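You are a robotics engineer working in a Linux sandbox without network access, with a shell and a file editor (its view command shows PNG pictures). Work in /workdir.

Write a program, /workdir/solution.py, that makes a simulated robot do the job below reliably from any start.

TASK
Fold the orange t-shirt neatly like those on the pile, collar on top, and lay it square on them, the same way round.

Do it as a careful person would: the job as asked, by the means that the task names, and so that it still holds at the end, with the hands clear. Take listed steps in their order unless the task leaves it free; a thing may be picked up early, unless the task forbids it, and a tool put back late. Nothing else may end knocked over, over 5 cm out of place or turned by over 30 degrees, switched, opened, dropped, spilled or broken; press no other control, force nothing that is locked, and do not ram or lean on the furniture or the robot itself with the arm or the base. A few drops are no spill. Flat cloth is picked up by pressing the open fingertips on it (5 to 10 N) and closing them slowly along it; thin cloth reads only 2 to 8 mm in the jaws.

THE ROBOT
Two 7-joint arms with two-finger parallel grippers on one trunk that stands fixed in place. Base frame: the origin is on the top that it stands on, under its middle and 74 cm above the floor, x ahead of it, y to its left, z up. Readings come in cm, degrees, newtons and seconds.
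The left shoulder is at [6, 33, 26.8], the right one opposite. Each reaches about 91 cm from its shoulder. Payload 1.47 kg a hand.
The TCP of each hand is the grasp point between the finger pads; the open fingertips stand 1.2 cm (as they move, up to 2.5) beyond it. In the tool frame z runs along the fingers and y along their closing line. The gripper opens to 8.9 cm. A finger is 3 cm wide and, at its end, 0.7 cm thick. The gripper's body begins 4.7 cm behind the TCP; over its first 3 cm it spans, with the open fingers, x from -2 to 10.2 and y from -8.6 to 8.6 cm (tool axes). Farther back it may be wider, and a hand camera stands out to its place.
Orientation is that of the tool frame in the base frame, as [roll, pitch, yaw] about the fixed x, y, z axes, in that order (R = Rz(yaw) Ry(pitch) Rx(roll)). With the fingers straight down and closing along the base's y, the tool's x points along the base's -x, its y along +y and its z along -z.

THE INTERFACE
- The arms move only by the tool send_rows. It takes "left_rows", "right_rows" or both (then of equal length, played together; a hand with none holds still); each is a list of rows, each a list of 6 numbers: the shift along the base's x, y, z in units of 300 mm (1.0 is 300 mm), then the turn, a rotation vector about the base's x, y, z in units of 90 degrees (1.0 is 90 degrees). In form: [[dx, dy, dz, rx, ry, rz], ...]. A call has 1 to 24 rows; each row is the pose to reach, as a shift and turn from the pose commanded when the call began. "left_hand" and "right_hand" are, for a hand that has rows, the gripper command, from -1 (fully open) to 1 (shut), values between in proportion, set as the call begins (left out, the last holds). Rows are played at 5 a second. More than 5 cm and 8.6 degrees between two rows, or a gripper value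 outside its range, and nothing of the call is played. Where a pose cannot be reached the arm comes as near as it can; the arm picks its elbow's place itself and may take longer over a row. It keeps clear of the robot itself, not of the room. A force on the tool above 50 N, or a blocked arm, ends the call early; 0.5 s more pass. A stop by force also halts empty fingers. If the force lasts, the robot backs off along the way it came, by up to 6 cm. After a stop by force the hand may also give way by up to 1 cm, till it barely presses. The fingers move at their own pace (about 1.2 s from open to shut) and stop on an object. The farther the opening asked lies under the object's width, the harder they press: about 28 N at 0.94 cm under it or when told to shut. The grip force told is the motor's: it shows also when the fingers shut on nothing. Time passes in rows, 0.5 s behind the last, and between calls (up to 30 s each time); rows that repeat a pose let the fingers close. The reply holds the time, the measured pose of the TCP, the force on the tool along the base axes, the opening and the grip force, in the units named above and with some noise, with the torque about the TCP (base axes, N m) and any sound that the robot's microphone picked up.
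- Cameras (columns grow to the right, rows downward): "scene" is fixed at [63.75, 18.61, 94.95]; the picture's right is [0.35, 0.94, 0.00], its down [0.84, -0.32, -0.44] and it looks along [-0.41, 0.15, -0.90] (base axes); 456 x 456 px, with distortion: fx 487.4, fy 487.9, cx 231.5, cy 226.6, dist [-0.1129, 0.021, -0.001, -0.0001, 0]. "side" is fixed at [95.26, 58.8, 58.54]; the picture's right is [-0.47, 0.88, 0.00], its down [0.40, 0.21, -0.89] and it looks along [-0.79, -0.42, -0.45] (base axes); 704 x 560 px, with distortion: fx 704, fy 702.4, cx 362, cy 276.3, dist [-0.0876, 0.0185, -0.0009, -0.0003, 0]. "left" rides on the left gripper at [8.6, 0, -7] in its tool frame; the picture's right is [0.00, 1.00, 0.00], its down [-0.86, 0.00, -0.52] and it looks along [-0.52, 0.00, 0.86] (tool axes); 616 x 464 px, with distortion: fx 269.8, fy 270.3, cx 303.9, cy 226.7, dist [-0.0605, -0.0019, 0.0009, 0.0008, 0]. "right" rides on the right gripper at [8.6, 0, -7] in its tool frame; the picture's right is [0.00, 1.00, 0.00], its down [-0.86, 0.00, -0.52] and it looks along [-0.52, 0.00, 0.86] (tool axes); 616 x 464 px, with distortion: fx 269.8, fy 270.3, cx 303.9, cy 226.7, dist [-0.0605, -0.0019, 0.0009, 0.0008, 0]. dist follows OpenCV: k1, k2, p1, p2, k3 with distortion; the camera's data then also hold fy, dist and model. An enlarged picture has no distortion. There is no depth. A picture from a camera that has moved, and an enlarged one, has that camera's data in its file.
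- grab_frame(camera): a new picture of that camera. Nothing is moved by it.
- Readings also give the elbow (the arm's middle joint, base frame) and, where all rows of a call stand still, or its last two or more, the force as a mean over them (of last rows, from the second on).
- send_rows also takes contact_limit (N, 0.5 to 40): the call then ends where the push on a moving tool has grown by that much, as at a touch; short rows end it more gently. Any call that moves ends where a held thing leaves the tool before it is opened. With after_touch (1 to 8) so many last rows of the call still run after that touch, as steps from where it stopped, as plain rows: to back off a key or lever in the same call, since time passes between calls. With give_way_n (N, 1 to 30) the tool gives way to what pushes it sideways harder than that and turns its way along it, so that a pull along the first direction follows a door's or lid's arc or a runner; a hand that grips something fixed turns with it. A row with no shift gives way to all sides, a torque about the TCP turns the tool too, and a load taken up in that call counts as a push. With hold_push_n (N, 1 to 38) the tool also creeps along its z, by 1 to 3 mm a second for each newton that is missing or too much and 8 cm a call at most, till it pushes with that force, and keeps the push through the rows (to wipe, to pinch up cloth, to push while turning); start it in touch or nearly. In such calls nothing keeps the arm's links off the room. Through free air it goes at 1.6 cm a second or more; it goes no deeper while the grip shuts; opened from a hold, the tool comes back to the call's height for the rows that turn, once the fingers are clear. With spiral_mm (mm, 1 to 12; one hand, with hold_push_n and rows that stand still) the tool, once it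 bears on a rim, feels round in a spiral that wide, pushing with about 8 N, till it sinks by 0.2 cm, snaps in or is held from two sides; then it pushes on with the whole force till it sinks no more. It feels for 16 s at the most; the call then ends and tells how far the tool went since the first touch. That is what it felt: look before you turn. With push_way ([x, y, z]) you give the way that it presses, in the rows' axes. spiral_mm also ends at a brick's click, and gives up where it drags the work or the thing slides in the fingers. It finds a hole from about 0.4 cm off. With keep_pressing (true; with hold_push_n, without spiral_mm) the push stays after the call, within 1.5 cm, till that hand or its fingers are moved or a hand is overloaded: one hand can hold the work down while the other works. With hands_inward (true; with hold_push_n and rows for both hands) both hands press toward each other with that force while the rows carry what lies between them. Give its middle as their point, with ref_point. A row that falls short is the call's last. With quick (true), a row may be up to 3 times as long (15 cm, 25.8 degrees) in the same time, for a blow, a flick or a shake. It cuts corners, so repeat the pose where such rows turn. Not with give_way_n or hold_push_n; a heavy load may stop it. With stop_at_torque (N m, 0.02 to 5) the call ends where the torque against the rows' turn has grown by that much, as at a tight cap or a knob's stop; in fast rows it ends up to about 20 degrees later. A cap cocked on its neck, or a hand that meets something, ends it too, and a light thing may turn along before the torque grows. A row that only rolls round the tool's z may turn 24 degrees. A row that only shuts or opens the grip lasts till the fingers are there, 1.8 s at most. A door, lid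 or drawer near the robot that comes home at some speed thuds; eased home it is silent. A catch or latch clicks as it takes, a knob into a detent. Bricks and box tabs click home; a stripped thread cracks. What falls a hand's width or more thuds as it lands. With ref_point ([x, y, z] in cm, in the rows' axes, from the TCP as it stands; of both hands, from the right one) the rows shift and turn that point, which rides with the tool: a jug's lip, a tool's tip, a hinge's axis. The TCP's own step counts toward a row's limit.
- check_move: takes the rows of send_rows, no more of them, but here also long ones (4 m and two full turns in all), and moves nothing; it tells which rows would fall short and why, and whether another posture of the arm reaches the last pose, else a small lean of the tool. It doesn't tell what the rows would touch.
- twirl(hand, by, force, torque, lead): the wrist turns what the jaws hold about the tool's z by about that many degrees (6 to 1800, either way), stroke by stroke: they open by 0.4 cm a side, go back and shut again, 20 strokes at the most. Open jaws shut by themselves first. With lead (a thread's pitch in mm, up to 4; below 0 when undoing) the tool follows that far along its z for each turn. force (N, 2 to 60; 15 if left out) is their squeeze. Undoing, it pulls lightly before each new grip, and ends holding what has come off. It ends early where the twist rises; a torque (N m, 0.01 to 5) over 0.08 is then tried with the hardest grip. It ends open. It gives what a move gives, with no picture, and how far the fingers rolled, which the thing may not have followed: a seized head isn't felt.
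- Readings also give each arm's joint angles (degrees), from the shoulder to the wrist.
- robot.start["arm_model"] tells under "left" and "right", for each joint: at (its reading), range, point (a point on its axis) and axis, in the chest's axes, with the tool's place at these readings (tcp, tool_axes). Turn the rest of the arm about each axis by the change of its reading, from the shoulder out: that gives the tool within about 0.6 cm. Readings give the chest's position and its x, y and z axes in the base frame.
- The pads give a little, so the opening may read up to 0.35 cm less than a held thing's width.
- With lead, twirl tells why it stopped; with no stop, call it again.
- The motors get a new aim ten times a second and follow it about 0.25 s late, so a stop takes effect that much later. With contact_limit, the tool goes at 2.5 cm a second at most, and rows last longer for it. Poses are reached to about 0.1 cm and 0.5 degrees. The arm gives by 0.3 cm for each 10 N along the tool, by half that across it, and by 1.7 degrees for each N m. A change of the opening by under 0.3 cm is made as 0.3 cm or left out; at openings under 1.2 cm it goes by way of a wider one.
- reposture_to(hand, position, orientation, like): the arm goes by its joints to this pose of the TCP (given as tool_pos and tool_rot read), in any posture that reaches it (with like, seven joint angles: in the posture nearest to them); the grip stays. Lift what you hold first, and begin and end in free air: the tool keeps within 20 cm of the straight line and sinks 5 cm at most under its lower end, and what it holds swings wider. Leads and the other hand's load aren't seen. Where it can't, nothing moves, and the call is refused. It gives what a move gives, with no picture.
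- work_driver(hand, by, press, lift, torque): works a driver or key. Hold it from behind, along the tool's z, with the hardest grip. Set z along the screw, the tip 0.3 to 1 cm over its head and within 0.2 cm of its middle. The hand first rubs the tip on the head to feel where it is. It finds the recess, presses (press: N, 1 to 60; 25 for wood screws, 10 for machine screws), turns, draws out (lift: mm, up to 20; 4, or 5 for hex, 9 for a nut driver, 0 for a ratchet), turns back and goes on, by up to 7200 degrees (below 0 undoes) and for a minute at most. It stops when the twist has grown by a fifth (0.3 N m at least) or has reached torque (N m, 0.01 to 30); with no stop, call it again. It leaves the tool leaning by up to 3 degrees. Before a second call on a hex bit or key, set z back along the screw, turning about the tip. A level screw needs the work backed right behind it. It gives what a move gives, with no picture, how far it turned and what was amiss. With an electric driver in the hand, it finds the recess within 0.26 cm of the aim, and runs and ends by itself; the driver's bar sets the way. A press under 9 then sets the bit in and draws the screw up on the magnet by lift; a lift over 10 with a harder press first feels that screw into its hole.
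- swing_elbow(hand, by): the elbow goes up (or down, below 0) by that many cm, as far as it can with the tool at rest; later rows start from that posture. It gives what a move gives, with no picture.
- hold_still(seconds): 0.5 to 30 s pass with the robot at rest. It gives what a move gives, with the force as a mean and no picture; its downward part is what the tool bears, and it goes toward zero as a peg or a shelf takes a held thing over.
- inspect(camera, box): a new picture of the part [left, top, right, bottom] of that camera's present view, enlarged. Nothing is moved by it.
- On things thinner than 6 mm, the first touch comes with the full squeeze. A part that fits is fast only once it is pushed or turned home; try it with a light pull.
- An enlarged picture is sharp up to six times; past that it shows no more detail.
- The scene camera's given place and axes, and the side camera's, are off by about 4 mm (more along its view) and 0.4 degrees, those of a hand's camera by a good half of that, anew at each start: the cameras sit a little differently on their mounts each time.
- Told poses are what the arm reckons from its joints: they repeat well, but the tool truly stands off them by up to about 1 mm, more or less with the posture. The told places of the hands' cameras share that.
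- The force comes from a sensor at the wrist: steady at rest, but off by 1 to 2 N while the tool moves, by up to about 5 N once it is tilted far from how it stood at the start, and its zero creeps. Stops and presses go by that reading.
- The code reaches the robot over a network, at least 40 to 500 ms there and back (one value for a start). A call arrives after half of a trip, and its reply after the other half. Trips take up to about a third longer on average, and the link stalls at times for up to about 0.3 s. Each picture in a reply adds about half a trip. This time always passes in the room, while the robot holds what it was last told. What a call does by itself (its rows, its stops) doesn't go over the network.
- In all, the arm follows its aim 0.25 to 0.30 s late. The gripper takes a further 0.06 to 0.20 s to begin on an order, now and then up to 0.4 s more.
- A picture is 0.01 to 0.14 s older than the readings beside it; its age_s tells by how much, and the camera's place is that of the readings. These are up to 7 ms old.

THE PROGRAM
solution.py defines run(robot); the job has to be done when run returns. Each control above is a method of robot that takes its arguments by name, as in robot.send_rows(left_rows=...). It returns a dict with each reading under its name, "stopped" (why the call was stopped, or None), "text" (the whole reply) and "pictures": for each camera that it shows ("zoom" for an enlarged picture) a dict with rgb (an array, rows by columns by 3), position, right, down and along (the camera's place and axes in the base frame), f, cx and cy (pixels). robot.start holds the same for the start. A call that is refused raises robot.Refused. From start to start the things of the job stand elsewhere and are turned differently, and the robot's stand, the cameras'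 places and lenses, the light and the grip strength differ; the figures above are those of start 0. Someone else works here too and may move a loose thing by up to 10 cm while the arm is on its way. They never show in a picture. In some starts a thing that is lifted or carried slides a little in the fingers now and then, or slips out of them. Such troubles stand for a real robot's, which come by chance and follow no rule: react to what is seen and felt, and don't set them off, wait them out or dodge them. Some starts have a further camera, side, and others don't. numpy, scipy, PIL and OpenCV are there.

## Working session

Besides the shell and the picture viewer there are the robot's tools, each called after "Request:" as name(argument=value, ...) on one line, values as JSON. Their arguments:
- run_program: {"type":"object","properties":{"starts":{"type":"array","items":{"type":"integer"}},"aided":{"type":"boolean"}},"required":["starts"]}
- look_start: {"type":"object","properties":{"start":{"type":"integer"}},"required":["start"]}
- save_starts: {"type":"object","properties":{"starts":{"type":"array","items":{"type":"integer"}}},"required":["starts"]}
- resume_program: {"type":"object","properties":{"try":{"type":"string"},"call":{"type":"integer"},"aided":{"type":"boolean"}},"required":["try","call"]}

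Start 0 reads:
time_s: 0.0
left_tool_pos: [37.73, 51.81, 36.72]
left_tool_rot: [-180.0, 0.1, -180.0]
left_contact_force: [0.0, 0.0, 0.0]
left_torque: [0.0, 0.0, 0.0]
left_grip_width: 8.88
left_finger_force: 0.1
left_joint angles: [-56.4, -22.4, 20.1, 114.6, 7.6, 86.5, 141.8]
left_elbow: [3.81, 26.52, 55.8]
right_tool_pos: [46.28, 1.74, 33.26]
right_tool_rot: [-180.0, 0.0, 179.8]
right_contact_force: [0.0, 0.0, 0.0]
right_torque: [0.0, 0.0, 0.0]
right_grip_width: 8.88
right_finger_force: 0.1
right_joint angles: [32.3, 10.9, 9.6, 86.5, -1.8, 82.8, -137.8]
right_elbow: [14.5, -26.61, 54.61]
chest position: [-0.02, 0.01, 26.81]
chest axes: [[1.0, 0.0, 0.0], [0.0, 1.0, 0.0], [0.0, 0.0, 1.0]]
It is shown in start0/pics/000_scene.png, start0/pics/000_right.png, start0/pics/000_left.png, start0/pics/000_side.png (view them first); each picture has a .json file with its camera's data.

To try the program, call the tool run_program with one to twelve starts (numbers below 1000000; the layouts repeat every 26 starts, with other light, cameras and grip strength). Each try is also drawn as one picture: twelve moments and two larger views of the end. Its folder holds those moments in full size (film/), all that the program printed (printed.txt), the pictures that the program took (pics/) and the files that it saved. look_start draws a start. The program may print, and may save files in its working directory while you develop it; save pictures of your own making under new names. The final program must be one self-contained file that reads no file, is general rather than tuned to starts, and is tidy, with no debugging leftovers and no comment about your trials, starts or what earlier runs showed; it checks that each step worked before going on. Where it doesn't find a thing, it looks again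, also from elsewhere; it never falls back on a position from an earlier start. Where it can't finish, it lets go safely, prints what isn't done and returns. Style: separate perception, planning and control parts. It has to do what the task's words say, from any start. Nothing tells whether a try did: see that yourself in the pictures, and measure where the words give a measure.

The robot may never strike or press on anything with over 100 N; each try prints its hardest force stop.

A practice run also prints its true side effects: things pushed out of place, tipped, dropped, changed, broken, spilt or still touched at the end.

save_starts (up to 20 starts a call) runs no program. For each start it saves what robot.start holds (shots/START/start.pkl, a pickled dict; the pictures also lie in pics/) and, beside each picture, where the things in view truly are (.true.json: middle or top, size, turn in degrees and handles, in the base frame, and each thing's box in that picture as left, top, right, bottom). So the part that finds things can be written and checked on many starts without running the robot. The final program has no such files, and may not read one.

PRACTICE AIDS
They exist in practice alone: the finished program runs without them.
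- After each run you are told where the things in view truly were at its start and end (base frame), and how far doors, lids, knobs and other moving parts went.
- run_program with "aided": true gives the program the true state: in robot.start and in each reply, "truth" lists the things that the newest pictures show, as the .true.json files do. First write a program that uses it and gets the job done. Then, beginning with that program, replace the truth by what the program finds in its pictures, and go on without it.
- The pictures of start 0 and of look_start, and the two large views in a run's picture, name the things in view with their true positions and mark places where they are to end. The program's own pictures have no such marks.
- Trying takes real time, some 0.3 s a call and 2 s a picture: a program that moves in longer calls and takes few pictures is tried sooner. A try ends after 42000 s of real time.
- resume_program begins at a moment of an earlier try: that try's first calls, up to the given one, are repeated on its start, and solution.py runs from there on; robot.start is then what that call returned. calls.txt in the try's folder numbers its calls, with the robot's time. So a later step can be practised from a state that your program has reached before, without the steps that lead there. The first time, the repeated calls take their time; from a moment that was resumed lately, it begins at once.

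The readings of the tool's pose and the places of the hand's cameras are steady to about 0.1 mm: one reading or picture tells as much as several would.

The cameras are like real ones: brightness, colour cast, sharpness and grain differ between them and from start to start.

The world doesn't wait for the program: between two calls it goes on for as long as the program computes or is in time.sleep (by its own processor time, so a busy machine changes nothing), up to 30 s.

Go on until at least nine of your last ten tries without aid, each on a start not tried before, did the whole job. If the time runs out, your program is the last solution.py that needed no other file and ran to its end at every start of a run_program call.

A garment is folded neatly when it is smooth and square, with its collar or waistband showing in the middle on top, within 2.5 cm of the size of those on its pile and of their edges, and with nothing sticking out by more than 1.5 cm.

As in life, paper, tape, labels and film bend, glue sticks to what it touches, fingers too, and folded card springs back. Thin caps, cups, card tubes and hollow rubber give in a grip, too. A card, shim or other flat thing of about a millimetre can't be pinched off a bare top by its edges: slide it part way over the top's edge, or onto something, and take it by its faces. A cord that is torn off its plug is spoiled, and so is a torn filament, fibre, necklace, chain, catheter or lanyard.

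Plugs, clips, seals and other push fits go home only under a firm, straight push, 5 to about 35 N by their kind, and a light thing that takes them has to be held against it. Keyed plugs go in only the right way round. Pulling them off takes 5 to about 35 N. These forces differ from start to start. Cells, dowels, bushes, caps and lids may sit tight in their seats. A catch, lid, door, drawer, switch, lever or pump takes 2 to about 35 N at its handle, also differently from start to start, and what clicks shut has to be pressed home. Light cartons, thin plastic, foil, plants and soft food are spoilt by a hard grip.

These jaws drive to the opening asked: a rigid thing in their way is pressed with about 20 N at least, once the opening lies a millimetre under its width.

```bash
cd /workdir; ls -laR . | head -50; cat start0/pics/*.json; nproc; free -g; python3 -V; pip list 2>/dev/null
```

```text
.:
total 16
drwxr-xr-x  4 agent agent 4096 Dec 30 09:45 .
drwxr-xr-x 22 root  root  4096 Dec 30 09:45 ..
drwxr-xr-x  2 agent agent 4096 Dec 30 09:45 pics
drwxr-xr-x  3 agent agent 4096 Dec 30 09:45 start0

./pics:
total 8
drwxr-xr-x 2 agent agent 4096 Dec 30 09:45 .
drwxr-xr-x 4 agent agent 4096 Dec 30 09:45 ..

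./start0:
total 12
drwxr-xr-x 3 agent agent 4096 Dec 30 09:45 .
drwxr-xr-x 4 agent agent 4096 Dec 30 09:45 ..
drwxr-xr-x 2 agent agent 4096 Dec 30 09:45 pics

./start0/pics:
total 1436
drwxr-xr-x 2 agent agent   4096 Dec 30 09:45 .
drwxr-xr-x 3 agent agent   4096 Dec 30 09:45 ..
-rw-r--r-- 1 agent agent    270 Jan  1  1970 000_left.json
-rw-r--r-- 1 agent agent 302007 Jan  1  1970 000_left.png
-rw-r--r-- 1 agent agent    269 Jan  1  1970 000_right.json
-rw-r--r-- 1 agent agent 358237 Jan  1  1970 000_right.png
-rw-r--r-- 1 agent agent    271 Jan  1  1970 000_scene.json
-rw-r--r-- 1 agent agent 286367 Jan  1  1970 000_scene.png
-rw-r--r-- 1 agent agent    272 Jan  1  1970 000_side.json
-rw-r--r-- 1 agent agent 494685 Jan  1  1970 000_side.png
{"position": [29.18, 51.88, 43.67], "right": [-0.0009, 1.0, 0.0007], "down": [0.8546, 0.0005, 0.5193], "along": [0.5193, 0.001, -0.8546], "f": 269.8, "cx": 303.9, "cy": 226.7, "fy": 270.3, "dist": [-0.0605, -0.0019, 0.0009, 0.0008, 0], "model": "radial", "age_s": 0.024}{"position": [37.71, 1.8, 40.22], "right": [0.002, 1.0, 0.0002], "down": [0.8562, -0.0019, 0.5166], "along": [0.5166, -0.0009, -0.8562], "f": 269.8, "cx": 303.9, "cy": 226.7, "fy": 270.3, "dist": [-0.0605, -0.0019, 0.0009, 0.0008, 0], "model": "radial", "age_s": 0.025}{"position": [63.75, 18.61, 94.95], "right": [0.3518, 0.9361, 0.0], "down": [0.8407, -0.316, -0.4398], "along": [-0.4117, 0.1547, -0.8981], "f": 487.4, "cx": 231.5, "cy": 226.6, "fy": 487.9, "dist": [-0.1129, 0.021, -0.001, -0.0001, 0], "model": "radial", "age_s": 0.029}{"position": [95.26, 58.8, 58.54], "right": [-0.4739, 0.8806, 0.0], "down": [0.3971, 0.2137, -0.8925], "along": [-0.786, -0.4229, -0.451], "f": 704.0, "cx": 362.0, "cy": 276.3, "fy": 702.4, "dist": [-0.0876, 0.0185, -0.0009, -0.0003, 0], "model":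 "radial", "age_s": 0.047}2
               total        used        free      shared  buff/cache   available
Mem:               3           0           3           0           0           3
Swap:              0           0           0
Python 3.13.15
```

View /workdir/start0/pics/000_scene.png

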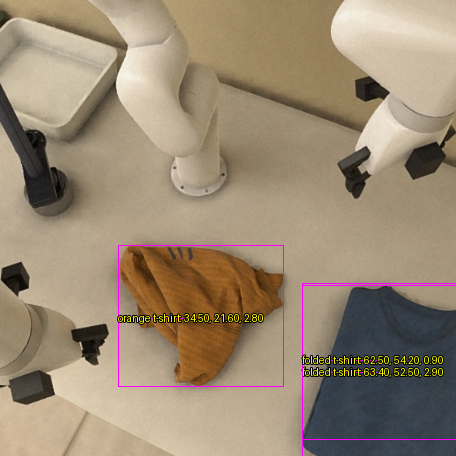

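View /workdir/start0/pics/000_side.png

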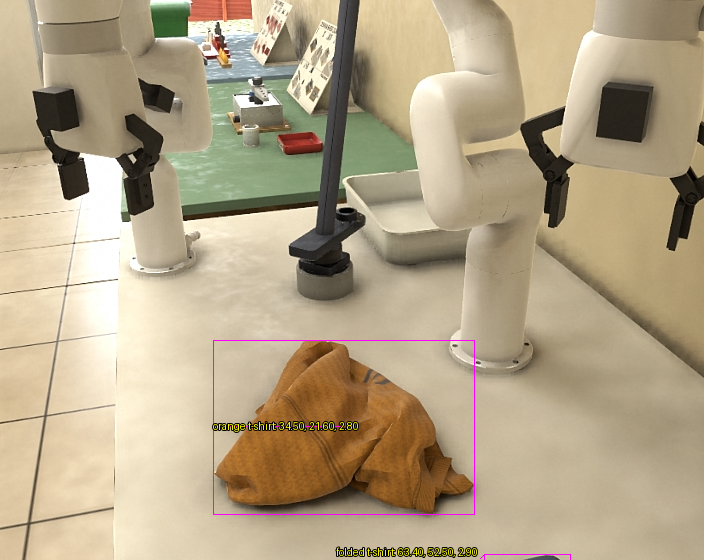

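View /workdir/start0/pics/000_left.png

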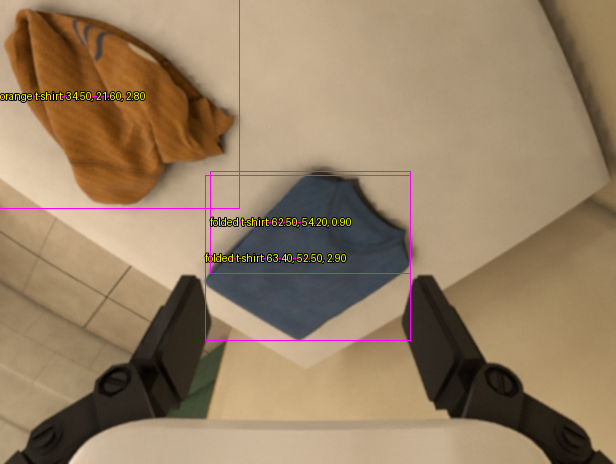

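View /workdir/start0/pics/000_right.png

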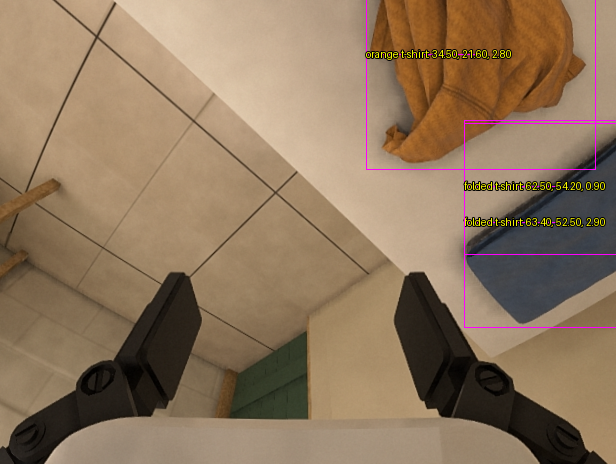

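Request:
save_starts(starts=[0,1,2,3,4,5,6,7,8,9,10,11,12,13,14,15,16,17,18,19])

```text
shots/0: start.pkl, pics/000_scene.true.json, pics/000_right.true.json, pics/000_left.true.json, pics/000_side.true.json
shots/1: start.pkl, pics/000_scene.true.json, pics/000_right.true.json, pics/000_left.true.json, pics/000_side.true.json
shots/2: start.pkl, pics/000_scene.true.json, pics/000_right.true.json, pics/000_left.true.json, pics/000_side.true.json
shots/3: start.pkl, pics/000_scene.true.json, pics/000_right.true.json, pics/000_left.true.json, pics/000_side.true.json
shots/4: start.pkl, pics/000_scene.true.json, pics/000_right.true.json, pics/000_left.true.json, pics/000_side.true.json
shots/5: start.pkl, pics/000_scene.true.json, pics/000_right.true.json, pics/000_left.true.json, pics/000_side.true.json
shots/6: start.pkl, pics/000_scene.true.json, pics/000_right.true.json, pics/000_left.true.json, pics/000_side.true.json
shots/7: start.pkl, pics/000_scene.true.json, pics/000_right.true.json, pics/000_left.true.json, pics/000_side.true.json
shots/8: start.pkl, pics/000_scene.true.json, pics/000_right.true.json, pics/000_left.true.json, pics/000_side.true.json
shots/9: start.pkl, pics/000_scene.true.json, pics/000_right.true.json, pics/000_left.true.json, pics/000_side.true.json
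shots/10: start.pkl, pics/000_scene.true.json, pics/000_right.true.json, pics/000_left.true.json, pics/000_side.true.json
shots/11: start.pkl, pics/000_scene.true.json, pics/000_right.true.json, pics/000_left.true.json, pics/000_side.true.json
shots/12: start.pkl, pics/000_scene.true.json, pics/000_right.true.json, pics/000_left.true.json, pics/000_side.true.json
shots/13: start.pkl, pics/000_scene.true.json, pics/000_right.true.json, pics/000_left.true.json, pics/000_side.true.json
shots/14: start.pkl, pics/000_scene.true.json, pics/000_right.true.json, pics/000_left.true.json, pics/000_side.true.json
shots/15: start.pkl, pics/000_scene.true.json, pics/000_right.true.json, pics/000_left.true.json, pics/000_side.true.json
shots/16: start.pkl, pics/000_scene.true.json, pics/000_right.true.json, pics/000_left.true.json, pics/000_side.true.json
shots/17: start.pkl, pics/000_scene.true.json, pics/000_right.true.json, pics/000_left.true.json, pics/000_side.true.json
shots/18: start.pkl, pics/000_scene.true.json, pics/000_right.true.json, pics/000_left.true.json, pics/000_side.true.json
shots/19: start.pkl, pics/000_scene.true.json, pics/000_right.true.json, pics/000_left.true.json, pics/000_side.true.json
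```

Request:
save_starts(starts=[20,21,22,23,24,25,26,27])

```text
shots/20: start.pkl, pics/000_scene.true.json, pics/000_right.true.json, pics/000_left.true.json, pics/000_side.true.json
shots/21: start.pkl, pics/000_scene.true.json, pics/000_right.true.json, pics/000_left.true.json, pics/000_side.true.json
shots/22: start.pkl, pics/000_scene.true.json, pics/000_right.true.json, pics/000_left.true.json, pics/000_side.true.json
shots/23: start.pkl, pics/000_scene.true.json, pics/000_right.true.json, pics/000_left.true.json, pics/000_side.true.json
shots/24: start.pkl, pics/000_scene.true.json, pics/000_right.true.json, pics/000_left.true.json, pics/000_side.true.json
shots/25: start.pkl, pics/000_scene.true.json, pics/000_right.true.json, pics/000_left.true.json, pics/000_side.true.json
shots/26: start.pkl, pics/000_scene.true.json, pics/000_right.true.json, pics/000_left.true.json, pics/000_side.true.json
shots/27: start.pkl, pics/000_scene.true.json, pics/000_right.true.json, pics/000_left.true.json, pics/000_side.true.json
```

```bash
cd /workdir; mkdir -p dev out; cat > dev/summ.py <<'E'
import pickle,json,glob,numpy as np,cv2
ims=[]
for s in range(28):
    d=pickle.load(open(f'shots/{s}/start.pkl','rb'))
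    th={}
    for f in glob.glob(f'shots/{s}/pics/*.true.json'):
        for t in json.load(open(f))['things']:
            th[(t['name'],tuple(t['centre']))]=t
    print('---',s,list(d['pictures']),'L',d['left_tool_pos'],d['left_tool_rot'],'R',d['right_tool_pos'],d['right_tool_rot'],'chest',d['chest position'], 'sh',d['arm_model']['left']['point'][0],d['arm_model']['right']['point'][0])
    p=d['pictures']['scene']; print('   scene',p['position'],p['along'],p['f'],p['rgb'].shape)
    for k,t in th.items():
        print('   ',{a:b for a,b in t.items() if a not in('box','corners')})
E
python3 dev/summ.py
```

```text
--- 0 ['scene', 'right', 'left', 'side'] L [37.73, 51.81, 36.72] [-180.0, 0.1, -180.0] R [46.28, 1.74, 33.26] [-180.0, 0.0, 179.8] chest [-0.02, 0.01, 26.81] sh [6.0, 33.0, 0.0] [6.0, -33.0, 0.0]
   scene [63.75 18.61 94.95] [-0.4117  0.1547 -0.8981] 487.4 (456, 456, 3)
    {'name': 'orange t-shirt', 'centre': [34.5, 21.6, 2.8], 'top_z': 8.3, 'own_corners': [[44.0, 19.1, 0.1], [38.3, 29.2, 1.8], [48.1, 15.4, 0.1], [20.0, 16.0, 0.1]], 'lies_open': 0.18, 'neck': [33.9, 37.6, 1.3]}
    {'name': 'folded t-shirt', 'centre': [63.4, 52.5, 2.9], 'size': [28.6, 37.2, 2.0], 'yaw': 47.0, 'tilt': 0, 'foot_top_z': [2.0, 3.9]}
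    {'name': 'folded t-shirt', 'centre': [62.5, 54.2, 0.9], 'size': [28.6, 37.2, 2.0], 'yaw': 44.0, 'tilt': 0, 'foot_top_z': [-0.4, 2.2]}
--- 1 ['scene', 'right', 'left', 'side'] L [36.89, 55.06, 36.72] [-180.0, 0.0, 180.0] R [38.95, 4.1, 30.88] [-180.0, 0.0, 179.9] chest [0.0, -0.01, 26.8] sh [6.0, 33.0, 0.0] [6.0, -33.0, 0.0]
   scene [46.51 22.14 99.59] [-0.3106 -0.0938 -0.9459] 545.9 (456, 456, 3)
    {'name': 'orange t-shirt', 'centre': [31.7, 14.7, 2.8], 'top_z': 8.3, 'own_corners': [[41.4, 13.6, 0.1], [34.2, 22.8, 1.8], [46.0, 10.6, 0.1], [18.2, 6.9, 0.1]], 'lies_open': 0.17, 'neck': [28.6, 30.4, 1.3]}
    {'name': 'folded t-shirt', 'centre': [61.8, 48.0, 2.9], 'size': [28.6, 37.2, 2.0], 'yaw': 57.0, 'tilt': 0, 'foot_top_z': [2.0, 3.9]}
    {'name': 'folded t-shirt', 'centre': [60.5, 49.0, 0.9], 'size': [28.6, 37.2, 2.0], 'yaw': 54.0, 'tilt': 0, 'foot_top_z': [-0.4, 2.2]}
--- 2 ['scene', 'right', 'left', 'side'] L [38.61, 25.54, 31.25] [180.0, 0.0, 180.0] R [38.89, -4.74, 30.66] [-180.0, 0.0, 180.0] chest [-0.01, -0.0, 26.8] sh [6.0, 33.0, 0.0] [6.0, -33.0, 0.0]
   scene [-7.06 11.05 93.9 ] [ 0.2891 -0.0064 -0.9573] 461.7 (456, 456, 3)
    {'name': 'orange t-shirt', 'centre': [18.7, 0.2, 2.8], 'top_z': 8.3, 'own_corners': [[28.4, 1.4, 0.1], [19.4, 8.7, 1.8], [33.6, -0.5, 0.1], [7.4, -10.4, 0.1]], 'lies_open': 0.18, 'neck': [12.1, 14.8, 1.3]}
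    {'name': 'folded t-shirt', 'centre': [40.6, 32.0, 2.9], 'size': [28.6, 37.2, 2.0], 'yaw': 42.0, 'tilt': 0, 'foot_top_z': [2.0, 3.9]}
    {'name': 'folded t-shirt', 'centre': [40.3, 34.0, 0.9], 'size': [28.6, 37.2, 2.0], 'yaw': 40.0, 'tilt': 0, 'foot_top_z': [-0.4, 2.2]}
--- 3 ['scene', 'right', 'left', 'side'] L [36.28, 44.5, 35.67] [-179.9, 0.0, -180.0] R [38.84, 5.01, 32.18] [-180.0, 0.0, -180.0] chest [0.01, -0.01, 26.8] sh [6.0, 33.0, 0.0] [6.0, -33.0, 0.0]
   scene [25.33 11.18 94.97] [-0.0269  0.0375 -0.9989] 545.9 (456, 456, 3)
    {'name': 'orange t-shirt', 'centre': [36.3, 16.6, 2.8], 'top_z': 8.3, 'own_corners': [[45.6, 19.6, 0.1], [35.3, 25.0, 1.8], [51.0, 18.7, 0.1], [27.1, 4.0, 0.1]], 'lies_open': 0.18, 'neck': [27.1, 29.7, 1.3]}
    {'name': 'folded t-shirt', 'centre': [60.8, 46.6, 2.9], 'size': [28.6, 37.2, 2.0], 'yaw': 36.0, 'tilt': 0, 'foot_top_z': [2.0, 3.9]}
    {'name': 'folded t-shirt', 'centre': [60.5, 48.4, 0.9], 'size': [28.6, 37.2, 2.0], 'yaw': 34.0, 'tilt': 0, 'foot_top_z': [-0.4, 2.2]}
--- 4 ['scene', 'right', 'left', 'side'] L [41.74, 43.71, 36.63] [-179.9, 0.0, -179.9] R [45.54, 8.37, 26.6] [180.0, 0.0, -180.0] chest [0.0, -0.0, 26.79] sh [6.0, 33.0, 0.0] [6.0, -33.0, 0.0]
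   scene [58.55 14.64 91.71] [-0.41    0.0487 -0.9108] 545.9 (456, 456, 3)
    {'name': 'orange t-shirt', 'centre': [39.0, 18.2, 2.8], 'top_z': 8.3, 'own_corners': [[48.6, 16.3, 0.1], [42.3, 26.0, 1.8], [53.0, 12.8, 0.1], [24.9, 11.6, 0.1]], 'lies_open': 0.18, 'neck': [37.4, 34.1, 1.3]}
    {'name': 'folded t-shirt', 'centre': [59.1, 55.6, 2.9], 'size': [28.6, 37.2, 2.0], 'yaw': 67.0, 'tilt': 0, 'foot_top_z': [2.0, 3.9]}
    {'name': 'folded t-shirt', 'centre': [58.5, 57.1, 0.9], 'size': [28.6, 37.2, 2.0], 'yaw': 64.0, 'tilt': 0, 'foot_top_z': [-0.4, 2.2]}
--- 5 ['scene', 'right', 'left', 'side'] L [42.75, 48.78, 28.36] [180.0, 0.0, 180.0] R [46.07, 4.58, 25.87] [180.0, 0.1, -179.9] chest [-0.0, -0.0, 26.81] sh [6.0, 33.0, 0.0] [6.0, -33.0, 0.0]
   scene [51.17 10.42 94.83] [-0.3635  0.0584 -0.9297] 545.9 (456, 456, 3)
    {'name': 'orange t-shirt', 'centre': [34.0, 15.5, 2.8], 'top_z': 8.3, 'own_corners': [[43.0, 11.5, 0.1], [39.0, 22.4, 1.8], [46.4, 7.2, 0.1], [18.8, 12.3, 0.1]], 'lies_open': 0.18, 'neck': [36.0, 31.4, 1.3]}
    {'name': 'folded t-shirt', 'centre': [57.4, 43.3, 2.9], 'size': [28.6, 37.2, 2.0], 'yaw': 53.0, 'tilt': 0, 'foot_top_z': [2.0, 3.9]}
    {'name': 'folded t-shirt', 'centre': [56.1, 44.2, 0.9], 'size': [28.6, 37.2, 2.0], 'yaw': 50.0, 'tilt': 0, 'foot_top_z': [-0.4, 2.2]}
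--- 6 ['scene', 'right', 'left', 'side'] L [44.46, 47.85, 34.42] [-180.0, 0.0, -180.0] R [38.74, 5.5, 29.09] [180.0, 0.0, -180.0] chest [-0.0, -0.0, 26.8] sh [6.0, 33.0, 0.0] [6.0, -33.0, 0.0]
   scene [63.09 23.91 90.74] [-0.4525 -0.1468 -0.8796] 545.9 (456, 456, 3)
    {'name': 'orange t-shirt', 'centre': [37.6, 19.8, 2.8], 'top_z': 8.3, 'own_corners': [[47.4, 19.4, 0.1], [39.6, 28.1, 1.8], [52.2, 16.7, 0.1], [24.7, 11.1, 0.1]], 'lies_open': 0.18, 'neck': [33.5, 35.3, 1.3]}
    {'name': 'folded t-shirt', 'centre': [60.8, 46.3, 2.9], 'size': [28.6, 37.2, 2.0], 'yaw': 40.0, 'tilt': 0, 'foot_top_z': [2.0, 3.9]}
    {'name': 'folded t-shirt', 'centre': [60.7, 48.5, 0.9], 'size': [28.6, 37.2, 2.0], 'yaw': 38.0, 'tilt': 0, 'foot_top_z': [-0.4, 2.2]}
--- 7 ['scene', 'right', 'left', 'side'] L [34.02, 45.32, 36.29] [180.0, 0.0, -180.0] R [46.1, 3.0, 31.07] [180.0, 0.0, -179.8] chest [0.0, 0.01, 26.8] sh [6.0, 33.0, 0.0] [6.0, -33.0, 0.0]
   scene [40.58 -4.67 94.67] [-0.2334  0.2475 -0.9403] 545.9 (456, 456, 3)
    {'name': 'orange t-shirt', 'centre': [30.6, 19.4, 2.8], 'top_z': 8.3, 'own_corners': [[40.2, 21.4, 0.1], [30.5, 27.9, 1.8], [45.5, 19.9, 0.1], [20.2, 7.8, 0.1]], 'lies_open': 0.18, 'neck': [22.8, 33.4, 1.3]}
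    {'name': 'folded t-shirt', 'centre': [55.2, 46.0, 2.9], 'size': [28.6, 37.2, 2.0], 'yaw': 38.0, 'tilt': 0, 'foot_top_z': [2.0, 3.9]}
    {'name': 'folded t-shirt', 'centre': [55.1, 48.0, 0.9], 'size': [28.6, 37.2, 2.0], 'yaw': 35.0, 'tilt': 0, 'foot_top_z': [-0.4, 2.2]}
--- 8 ['scene', 'right', 'left', 'side'] L [34.4, 48.65, 35.59] [180.0, 0.0, -180.0] R [50.09, 2.07, 29.33] [180.0, 0.0, 180.0] chest [-0.0, 0.02, 26.81] sh [6.0, 33.0, 0.0] [6.0, -33.0, 0.0]
   scene [20.76 32.09 95.74] [ 0.0746 -0.1946 -0.978 ] 545.9 (456, 456, 3)
    {'name': 'orange t-shirt', 'centre': [33.8, 19.4, 2.8], 'top_z': 8.3, 'own_corners': [[43.3, 16.9, 0.1], [37.6, 27.0, 1.8], [47.4, 13.2, 0.1], [19.4, 13.7, 0.1]], 'lies_open': 0.17, 'neck': [33.1, 35.4, 1.3]}
    {'name': 'folded t-shirt', 'centre': [57.2, 49.7, 2.9], 'size': [28.6, 37.2, 2.0], 'yaw': 55.0, 'tilt': 0, 'foot_top_z': [2.0, 3.9]}
    {'name': 'folded t-shirt', 'centre': [55.8, 50.5, 0.9], 'size': [28.6, 37.2, 2.0], 'yaw': 52.0, 'tilt': 0, 'foot_top_z': [-0.4, 2.2]}
--- 9 ['scene', 'right', 'left', 'side'] L [40.14, 49.96, 26.97] [179.9, 0.0, -180.0] R [38.96, 4.47, 29.83] [-180.0, 0.1, -180.0] chest [0.0, -0.0, 26.81] sh [6.0, 33.0, 0.0] [6.0, -33.0, 0.0]
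   scene [61.59 31.86 87.68] [-0.41   -0.2815 -0.8676] 545.9 (456, 456, 3)
    {'name': 'orange t-shirt', 'centre': [33.9, 18.4, 2.8], 'top_z': 8.3, 'own_corners': [[43.8, 18.8, 0.1], [35.3, 26.8, 1.8], [48.7, 16.4, 0.1], [21.7, 8.8, 0.1]], 'lies_open': 0.18, 'neck': [28.7, 33.6, 1.3]}
    {'name': 'folded t-shirt', 'centre': [64.9, 49.1, 2.9], 'size': [28.6, 37.2, 2.0], 'yaw': 62.0, 'tilt': 0, 'foot_top_z': [2.0, 3.9]}
    {'name': 'folded t-shirt', 'centre': [64.0, 50.4, 0.9], 'size': [28.6, 37.2, 2.0], 'yaw': 59.0, 'tilt': 0, 'foot_top_z': [-0.4, 2.2]}
--- 10 ['scene', 'right', 'left', 'side'] L [42.29, 48.12, 26.81] [-180.0, 0.1, 179.9] R [46.22, 0.75, 35.62] [-180.0, -0.1, -180.0] chest [-0.0, 0.0, 26.8] sh [6.0, 33.0, 0.0] [6.0, -33.0, 0.0]
   scene [47.25 20.63 94.44] [-0.2791 -0.0289 -0.9598] 545.9 (456, 456, 3)
    {'name': 'orange t-shirt', 'centre': [40.8, 18.2, 2.8], 'top_z': 8.3, 'own_corners': [[50.2, 15.6, 0.1], [44.6, 25.8, 1.8], [54.2, 11.8, 0.1], [26.2, 12.8, 0.1]], 'lies_open': 0.18, 'neck': [40.3, 34.2, 1.3]}
    {'name': 'folded t-shirt', 'centre': [58.6, 56.9, 2.9], 'size': [28.6, 37.2, 2.0], 'yaw': 66.0, 'tilt': 0, 'foot_top_z': [2.0, 3.9]}
    {'name': 'folded t-shirt', 'centre': [58.0, 58.3, 0.9], 'size': [28.6, 37.2, 2.0], 'yaw': 63.0, 'tilt': 0, 'foot_top_z': [-0.4, 2.2]}
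--- 11 ['scene', 'right', 'left', 'side'] L [34.71, 41.3, 36.5] [-180.0, 0.0, 180.0] R [38.59, 6.43, 36.46] [-179.9, 0.0, -180.0] chest [-0.0, 0.02, 26.82] sh [6.0, 33.0, 0.0] [6.0, -33.0, 0.0]
   scene [37.39 15.86 94.02] [-0.2088 -0.0167 -0.9778] 545.9 (456, 456, 3)
    {'name': 'orange t-shirt', 'centre': [36.0, 20.5, 2.8], 'top_z': 8.3, 'own_corners': [[45.8, 20.2, 0.1], [37.9, 28.7, 1.8], [50.6, 17.5, 0.1], [23.2, 11.7, 0.1]], 'lies_open': 0.18, 'neck': [31.7, 35.9, 1.3]}
    {'name': 'folded t-shirt', 'centre': [62.8, 46.7, 2.9], 'size': [28.6, 37.2, 2.0], 'yaw': 59.0, 'tilt': 0, 'foot_top_z': [2.0, 3.9]}
--- 12 ['scene', 'right', 'left', 'side'] L [51.02, 32.39, 25.94] [-180.0, 0.1, -179.9] R [53.91, -5.94, 27.14] [-180.0, 0.0, -180.0] chest [0.0, -0.01, 26.8] sh [6.0, 33.0, 0.0] [6.0, -33.0, 0.0]
   scene [ 39.5    3.04 107.63] [-0.2558 -0.0107 -0.9667] 545.9 (456, 456, 3)
    {'name': 'orange t-shirt', 'centre': [20.7, 0.4, 2.8], 'top_z': 8.3, 'own_corners': [[30.4, 1.1, 0.1], [21.8, 8.8, 1.8], [35.5, -1.1, 0.1], [8.7, -9.6, 0.1]], 'lies_open': 0.18, 'neck': [14.9, 15.4, 1.3]}
    {'name': 'folded t-shirt', 'centre': [43.8, 27.2, 2.9], 'size': [28.6, 37.2, 2.0], 'yaw': 48.0, 'tilt': 0, 'foot_top_z': [2.0, 3.9]}
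    {'name': 'folded t-shirt', 'centre': [42.9, 28.7, 0.9], 'size': [28.6, 37.2, 2.0], 'yaw': 46.0, 'tilt': 0, 'foot_top_z': [-0.4, 2.2]}
--- 13 ['scene', 'right', 'left', 'side'] L [39.66, 47.55, 34.35] [180.0, 0.0, 180.0] R [38.93, 4.3, 27.59] [-180.0, 0.0, -180.0] chest [0.0, -0.0, 26.8] sh [6.0, 33.0, 0.0] [6.0, -33.0, 0.0]
   scene [46.46 38.68 92.19] [-0.2703 -0.282  -0.9205] 545.9 (456, 456, 3)
    {'name': 'orange t-shirt', 'centre': [32.2, 28.9, 2.8], 'top_z': 8.3, 'own_corners': [[41.9, 30.5, 0.1], [32.6, 37.4, 1.8], [47.2, 28.7, 0.1], [21.3, 17.9, 0.1]], 'lies_open': 0.18, 'neck': [25.2, 43.3, 1.3]}
    {'name': 'folded t-shirt', 'centre': [55.8, 53.5, 2.9], 'size': [28.6, 37.2, 2.0], 'yaw': 59.0, 'tilt': 0, 'foot_top_z': [2.0, 3.9]}
    {'name': 'folded t-shirt', 'centre': [54.7, 54.5, 0.9], 'size': [28.6, 37.2, 2.0], 'yaw': 56.0, 'tilt': 0, 'foot_top_z': [-0.4, 2.2]}
--- 14 ['scene', 'right', 'left', 'side'] L [38.56, 51.17, 29.0] [-180.0, 0.0, 180.0] R [46.31, 0.9, 36.65] [180.0, 0.1, 179.9] chest [0.01, 0.01, 26.81] sh [6.0, 33.0, 0.0] [6.0, -33.0, 0.0]
   scene [38.74 26.11 96.67] [-0.1891 -0.1151 -0.9752] 545.9 (456, 456, 3)
    {'name': 'orange t-shirt', 'centre': [30.1, 23.5, 2.8], 'top_z': 8.3, 'own_corners': [[39.5, 20.8, 0.1], [34.0, 31.1, 1.8], [43.5, 17.0, 0.1], [15.5, 18.1, 0.1]], 'lies_open': 0.18, 'neck': [29.7, 39.5, 1.3]}
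    {'name': 'folded t-shirt', 'centre': [60.2, 54.7, 2.9], 'size': [28.6, 37.2, 2.0], 'yaw': 46.0, 'tilt': 0, 'foot_top_z': [2.0, 3.9]}
    {'name': 'folded t-shirt', 'centre': [59.5, 56.5, 0.9], 'size': [28.6, 37.2, 2.0], 'yaw': 43.0, 'tilt': 0, 'foot_top_z': [-0.4, 2.2]}
--- 15 ['scene', 'right', 'left', 'side'] L [36.25, 52.83, 33.72] [180.0, 0.0, -180.0] R [38.56, 6.7, 31.34] [-179.9, 0.0, -179.9] chest [0.02, -0.01, 26.8] sh [6.0, 33.0, 0.0] [6.0, -33.0, 0.0]
   scene [46.9  41.12 93.14] [-0.2567 -0.32   -0.912 ] 545.9 (456, 456, 3)
    {'name': 'orange t-shirt', 'centre': [38.2, 16.3, 2.8], 'top_z': 8.3, 'own_corners': [[47.2, 12.5, 0.1], [43.1, 23.3, 1.8], [50.7, 8.2, 0.1], [23.0, 12.9, 0.1]], 'lies_open': 0.18, 'neck': [39.9, 32.2, 1.3]}
    {'name': 'folded t-shirt', 'centre': [56.7, 47.7, 2.9], 'size': [28.6, 37.2, 2.0], 'yaw': 43.0, 'tilt': 0, 'foot_top_z': [2.0, 3.9]}
    {'name': 'folded t-shirt', 'centre': [56.3, 49.7, 0.9], 'size': [28.6, 37.2, 2.0], 'yaw': 40.0, 'tilt': 0, 'foot_top_z': [-0.4, 2.2]}
--- 16 ['scene', 'right', 'left', 'side'] L [38.04, 51.56, 28.8] [180.0, 0.0, -180.0] R [46.23, 1.85, 27.72] [-180.0, 0.0, -180.0] chest [-0.01, -0.01, 26.8] sh [6.0, 33.0, 0.0] [6.0, -33.0, 0.0]
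   scene [41.73  3.81 94.49] [-0.1965  0.178  -0.9642] 545.9 (456, 456, 3)
    {'name': 'orange t-shirt', 'centre': [35.5, 18.3, 2.8], 'top_z': 8.3, 'own_corners': [[44.7, 15.0, 0.1], [39.9, 25.6, 1.8], [48.4, 11.0, 0.1], [20.5, 13.9, 0.1]], 'lies_open': 0.18, 'neck': [36.1, 34.3, 1.3]}
    {'name': 'folded t-shirt', 'centre': [62.7, 48.5, 2.9], 'size': [28.6, 37.2, 2.0], 'yaw': 35.0, 'tilt': 0, 'foot_top_z': [2.0, 3.9]}
    {'name': 'folded t-shirt', 'centre': [62.4, 50.2, 0.9], 'size': [28.6, 37.2, 2.0], 'yaw': 32.0, 'tilt': 0, 'foot_top_z': [-0.4, 2.2]}
--- 17 ['scene', 'right', 'left', 'side'] L [40.69, 42.29, 28.31] [-180.0, -0.1, 179.9] R [45.6, 7.71, 27.69] [-180.0, 0.1, -179.9] chest [0.0, 0.01, 26.8] sh [6.0, 33.0, 0.0] [6.0, -33.0, 0.0]
   scene [42.17 14.07 90.56] [-0.2347  0.0606 -0.9702] 545.9 (456, 456, 3)
    {'name': 'orange t-shirt', 'centre': [36.9, 19.9, 2.8], 'top_z': 8.3, 'own_corners': [[46.3, 17.2, 0.1], [40.8, 27.4, 1.8], [50.4, 13.4, 0.1], [22.3, 14.5, 0.1]], 'lies_open': 0.18, 'neck': [36.6, 35.9, 1.3]}
    {'name': 'folded t-shirt', 'centre': [58.1, 55.9, 2.9], 'size': [28.6, 37.2, 2.0], 'yaw': 33.0, 'tilt': 0, 'foot_top_z': [2.0, 3.9]}
    {'name': 'folded t-shirt', 'centre': [57.7, 57.4, 0.9], 'size': [28.6, 37.2, 2.0], 'yaw': 30.0, 'tilt': 0, 'foot_top_z': [-0.4, 2.2]}
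--- 18 ['scene', 'right', 'left', 'side'] L [36.81, 48.81, 32.82] [-180.0, 0.0, 180.0] R [38.76, 5.52, 36.47] [180.0, 0.0, -180.0] chest [0.0, -0.01, 26.8] sh [6.0, 33.0, 0.0] [6.0, -33.0, 0.0]
   scene [ 4.64 15.96 88.54] [ 0.3698 -0.0164 -0.929 ] 545.9 (456, 456, 3)
    {'name': 'orange t-shirt', 'centre': [30.1, 26.3, 2.8], 'top_z': 8.3, 'own_corners': [[39.8, 25.0, 0.1], [32.9, 34.3, 1.8], [44.3, 21.8, 0.1], [16.4, 19.0, 0.1]], 'lies_open': 0.18, 'neck': [27.5, 42.1, 1.3]}
    {'name': 'folded t-shirt', 'centre': [60.7, 44.4, 2.9], 'size': [28.6, 37.2, 2.0], 'yaw': 36.0, 'tilt': 0, 'foot_top_z': [2.0, 3.9]}
    {'name': 'folded t-shirt', 'centre': [60.4, 46.2, 0.9], 'size': [28.6, 37.2, 2.0], 'yaw': 34.0, 'tilt': 0, 'foot_top_z': [-0.4, 2.2]}
--- 19 ['scene', 'right', 'left', 'side'] L [40.14, 50.68, 28.64] [180.0, 0.0, 180.0] R [45.56, 8.25, 27.49] [180.0, 0.0, -180.0] chest [-0.0, -0.01, 26.8] sh [6.0, 33.0, 0.0] [6.0, -33.0, 0.0]
   scene [11.95 16.74 90.63] [ 0.239   0.0124 -0.9709] 545.9 (456, 456, 3)
    {'name': 'orange t-shirt', 'centre': [34.7, 20.7, 2.8], 'top_z': 8.3, 'own_corners': [[43.6, 16.8, 0.1], [39.6, 27.7, 1.8], [47.1, 12.5, 0.1], [19.5, 17.3, 0.1]], 'lies_open': 0.17, 'neck': [36.4, 36.6, 1.3]}
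    {'name': 'folded t-shirt', 'centre': [62.1, 45.6, 2.9], 'size': [28.6, 37.2, 2.0], 'yaw': 55.0, 'tilt': 0, 'foot_top_z': [2.0, 3.9]}
    {'name': 'folded t-shirt', 'centre': [60.6, 46.5, 0.9], 'size': [28.6, 37.2, 2.0], 'yaw': 52.0, 'tilt': 0, 'foot_top_z': [-0.4, 2.2]}
--- 20 ['scene', 'right', 'left', 'side'] L [42.68, 44.23, 34.1] [-180.0, 0.0, -180.0] R [46.25, 0.78, 33.82] [-180.0, 0.0, -180.0] chest [0.01, -0.02, 26.8] sh [6.0, 33.0, 0.0] [6.0, -33.0, 0.0]
   scene [44.74  7.18 94.87] [-0.2458  0.138  -0.9594] 545.9 (456, 456, 3)
    {'name': 'orange t-shirt', 'centre': [31.6, 28.6, 2.8], 'top_z': 8.3, 'own_corners': [[41.0, 31.5, 0.1], [30.8, 37.1, 1.8], [46.4, 30.4, 0.1], [22.3, 16.2, 0.1]], 'lies_open': 0.18, 'neck': [22.6, 41.8, 1.3]}
    {'name': 'folded t-shirt', 'centre': [62.8, 43.9, 2.9], 'size': [28.6, 37.2, 2.0], 'yaw': 54.0, 'tilt': 0, 'foot_top_z': [2.0, 3.9]}
    {'name': 'folded t-shirt', 'centre': [61.4, 44.8, 0.9], 'size': [28.6, 37.2, 2.0], 'yaw': 51.0, 'tilt': 0, 'foot_top_z': [-0.4, 2.2]}
--- 21 ['scene', 'right', 'left', 'side'] L [39.94, 52.47, 34.41] [179.9, 0.0, -180.0] R [38.56, 6.73, 33.85] [-180.0, 0.0, 179.9] chest [-0.01, -0.0, 26.8] sh [6.0, 33.0, 0.0] [6.0, -33.0, 0.0]
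   scene [48.84 38.25 94.14] [-0.2956 -0.271  -0.9161] 545.9 (456, 456, 3)
    {'name': 'orange t-shirt', 'centre': [33.7, 19.7, 2.8], 'top_z': 8.3, 'own_corners': [[43.3, 21.6, 0.1], [33.7, 28.1, 1.8], [48.6, 20.1, 0.1], [23.2, 8.1, 0.1]], 'lies_open': 0.18, 'neck': [26.0, 33.7, 1.3]}
    {'name': 'folded t-shirt', 'centre': [64.5, 46.6, 2.9], 'size': [28.6, 37.2, 2.0], 'yaw': 51.0, 'tilt': 0, 'foot_top_z': [2.0, 3.9]}
    {'name': 'folded t-shirt', 'centre': [63.3, 47.7, 0.9], 'size': [28.6, 37.2, 2.0], 'yaw': 48.0, 'tilt': 0, 'foot_top_z': [-0.4, 2.2]}
--- 22 ['scene', 'right', 'left', 'side'] L [39.49, 50.49, 26.95] [180.0, 0.0, -180.0] R [46.33, 1.21, 32.0] [-180.0, 0.0, 179.8] chest [0.01, -0.0, 26.79] sh [6.0, 33.0, 0.0] [6.0, -33.0, 0.0]
   scene [48.37 19.69 95.16] [-0.3044 -0.0274 -0.9522] 545.9 (456, 456, 3)
    {'name': 'orange t-shirt', 'centre': [31.6, 23.6, 2.8], 'top_z': 8.3, 'own_corners': [[41.3, 22.5, 0.1], [34.2, 31.7, 1.8], [45.9, 19.4, 0.1], [18.1, 16.0, 0.1]], 'lies_open': 0.17, 'neck': [28.6, 39.4, 1.3]}
    {'name': 'folded t-shirt', 'centre': [60.7, 48.7, 2.9], 'size': [28.6, 37.2, 2.0], 'yaw': 44.0, 'tilt': 0, 'foot_top_z': [2.0, 3.9]}
    {'name': 'folded t-shirt', 'centre': [60.2, 50.6, 0.9], 'size': [28.6, 37.2, 2.0], 'yaw': 41.0, 'tilt': 0, 'foot_top_z': [-0.4, 2.2]}
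--- 23 ['scene', 'right', 'left', 'side'] L [37.18, 39.99, 36.69] [180.0, 0.0, 180.0] R [38.74, 5.87, 30.6] [-180.0, 0.0, 180.0] chest [0.0, -0.01, 26.8] sh [6.0, 33.0, 0.0] [6.0, -33.0, 0.0]
   scene [58.   12.32 88.06] [-0.3968  0.1749 -0.9011] 545.9 (456, 456, 3)
    {'name': 'orange t-shirt', 'centre': [31.5, 23.8, 2.8], 'top_z': 8.3, 'own_corners': [[41.3, 23.2, 0.1], [33.7, 32.0, 1.8], [46.0, 20.4, 0.1], [18.4, 15.5, 0.1]], 'lies_open': 0.18, 'neck': [27.8, 39.4, 1.3]}
    {'name': 'folded t-shirt', 'centre': [63.4, 50.4, 2.9], 'size': [28.6, 37.2, 2.0], 'yaw': 34.0, 'tilt': 0, 'foot_top_z': [2.0, 3.9]}
--- 24 ['scene', 'right', 'left', 'side'] L [34.93, 53.65, 36.67] [-179.9, -0.1, 179.9] R [46.29, 2.12, 26.27] [-179.6, 0.2, -180.0] chest [-0.01, 0.01, 26.79] sh [6.0, 33.0, 0.0] [6.0, -33.0, 0.0]
   scene [ 2.81 18.13 93.72] [ 0.3718 -0.044  -0.9273] 545.9 (456, 456, 3)
    {'name': 'orange t-shirt', 'centre': [38.6, 23.2, 2.8], 'top_z': 8.3, 'own_corners': [[48.3, 24.8, 0.1], [38.9, 31.7, 1.8], [53.5, 23.0, 0.1], [27.7, 12.1, 0.1]], 'lies_open': 0.18, 'neck': [31.4, 37.5, 1.3]}
    {'name': 'folded t-shirt', 'centre': [63.3, 46.0, 2.9], 'size': [28.6, 37.2, 2.0], 'yaw': 41.0, 'tilt': 0, 'foot_top_z': [2.0, 3.9]}
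--- 25 ['scene', 'right', 'left', 'side'] L [35.9, 55.09, 36.74] [180.0, 0.0, -180.0] R [38.81, 4.94, 32.13] [179.9, 0.0, -179.9] chest [-0.01, -0.0, 26.81] sh [6.0, 33.0, 0.0] [6.0, -33.0, 0.0]
   scene [38.38 10.65 97.53] [-0.165   0.096  -0.9816] 545.9 (456, 456, 3)
    {'name': 'orange t-shirt', 'centre': [33.7, 24.7, 2.8], 'top_z': 8.3, 'own_corners': [[42.8, 28.4, 0.1], [32.1, 33.0, 1.8], [48.3, 27.9, 0.1], [25.6, 11.4, 0.1]], 'lies_open': 0.18, 'neck': [23.5, 37.0, 1.3]}
--- 26 ['scene', 'right', 'left', 'side'] L [38.56, 51.18, 34.37] [180.0, 0.0, -180.0] R [38.8, 5.32, 31.46] [180.0, 0.1, -180.0] chest [0.01, 0.0, 26.81] sh [6.0, 33.0, 0.0] [6.0, -33.0, 0.0]
   scene [13.26  4.87 90.95] [ 0.2078  0.2084 -0.9557] 545.9 (456, 456, 3)
    {'name': 'orange t-shirt', 'centre': [34.5, 21.6, 2.8], 'top_z': 8.3, 'own_corners': [[44.0, 19.1, 0.1], [38.3, 29.2, 1.8], [48.1, 15.4, 0.1], [20.0, 16.0, 0.1]], 'lies_open': 0.18, 'neck': [33.9, 37.6, 1.3]}
    {'name': 'folded t-shirt', 'centre': [63.4, 52.5, 2.9], 'size': [28.6, 37.2, 2.0], 'yaw': 47.0, 'tilt': 0, 'foot_top_z': [2.0, 3.9]}
    {'name': 'folded t-shirt', 'centre': [62.5, 54.2, 0.9], 'size': [28.6, 37.2, 2.0], 'yaw': 44.0, 'tilt': 0, 'foot_top_z': [-0.4, 2.2]}
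--- 27 ['scene', 'right', 'left', 'side'] L [35.97, 47.66, 32.07] [-180.0, 0.0, 180.0] R [46.28, 0.96, 26.75] [179.9, 0.1, -180.0] chest [0.01, -0.01, 26.81] sh [6.0, 33.0, 0.0] [6.0, -33.0, 0.0]
   scene [32.95 -4.42 94.61] [-0.1354  0.2428 -0.9606] 545.9 (456, 456, 3)
    {'name': 'orange t-shirt', 'centre': [31.7, 14.7, 2.8], 'top_z': 8.3, 'own_corners': [[41.4, 13.6, 0.1], [34.2, 22.8, 1.8], [46.0, 10.6, 0.1], [18.2, 6.9, 0.1]], 'lies_open': 0.17, 'neck': [28.6, 30.4, 1.3]}
    {'name': 'folded t-shirt', 'centre': [61.8, 48.0, 2.9], 'size': [28.6, 37.2, 2.0], 'yaw': 57.0, 'tilt': 0, 'foot_top_z': [2.0, 3.9]}
    {'name': 'folded t-shirt', 'centre': [60.5, 49.0, 0.9], 'size': [28.6, 37.2, 2.0], 'yaw': 54.0, 'tilt': 0, 'foot_top_z': [-0.4, 2.2]}
```

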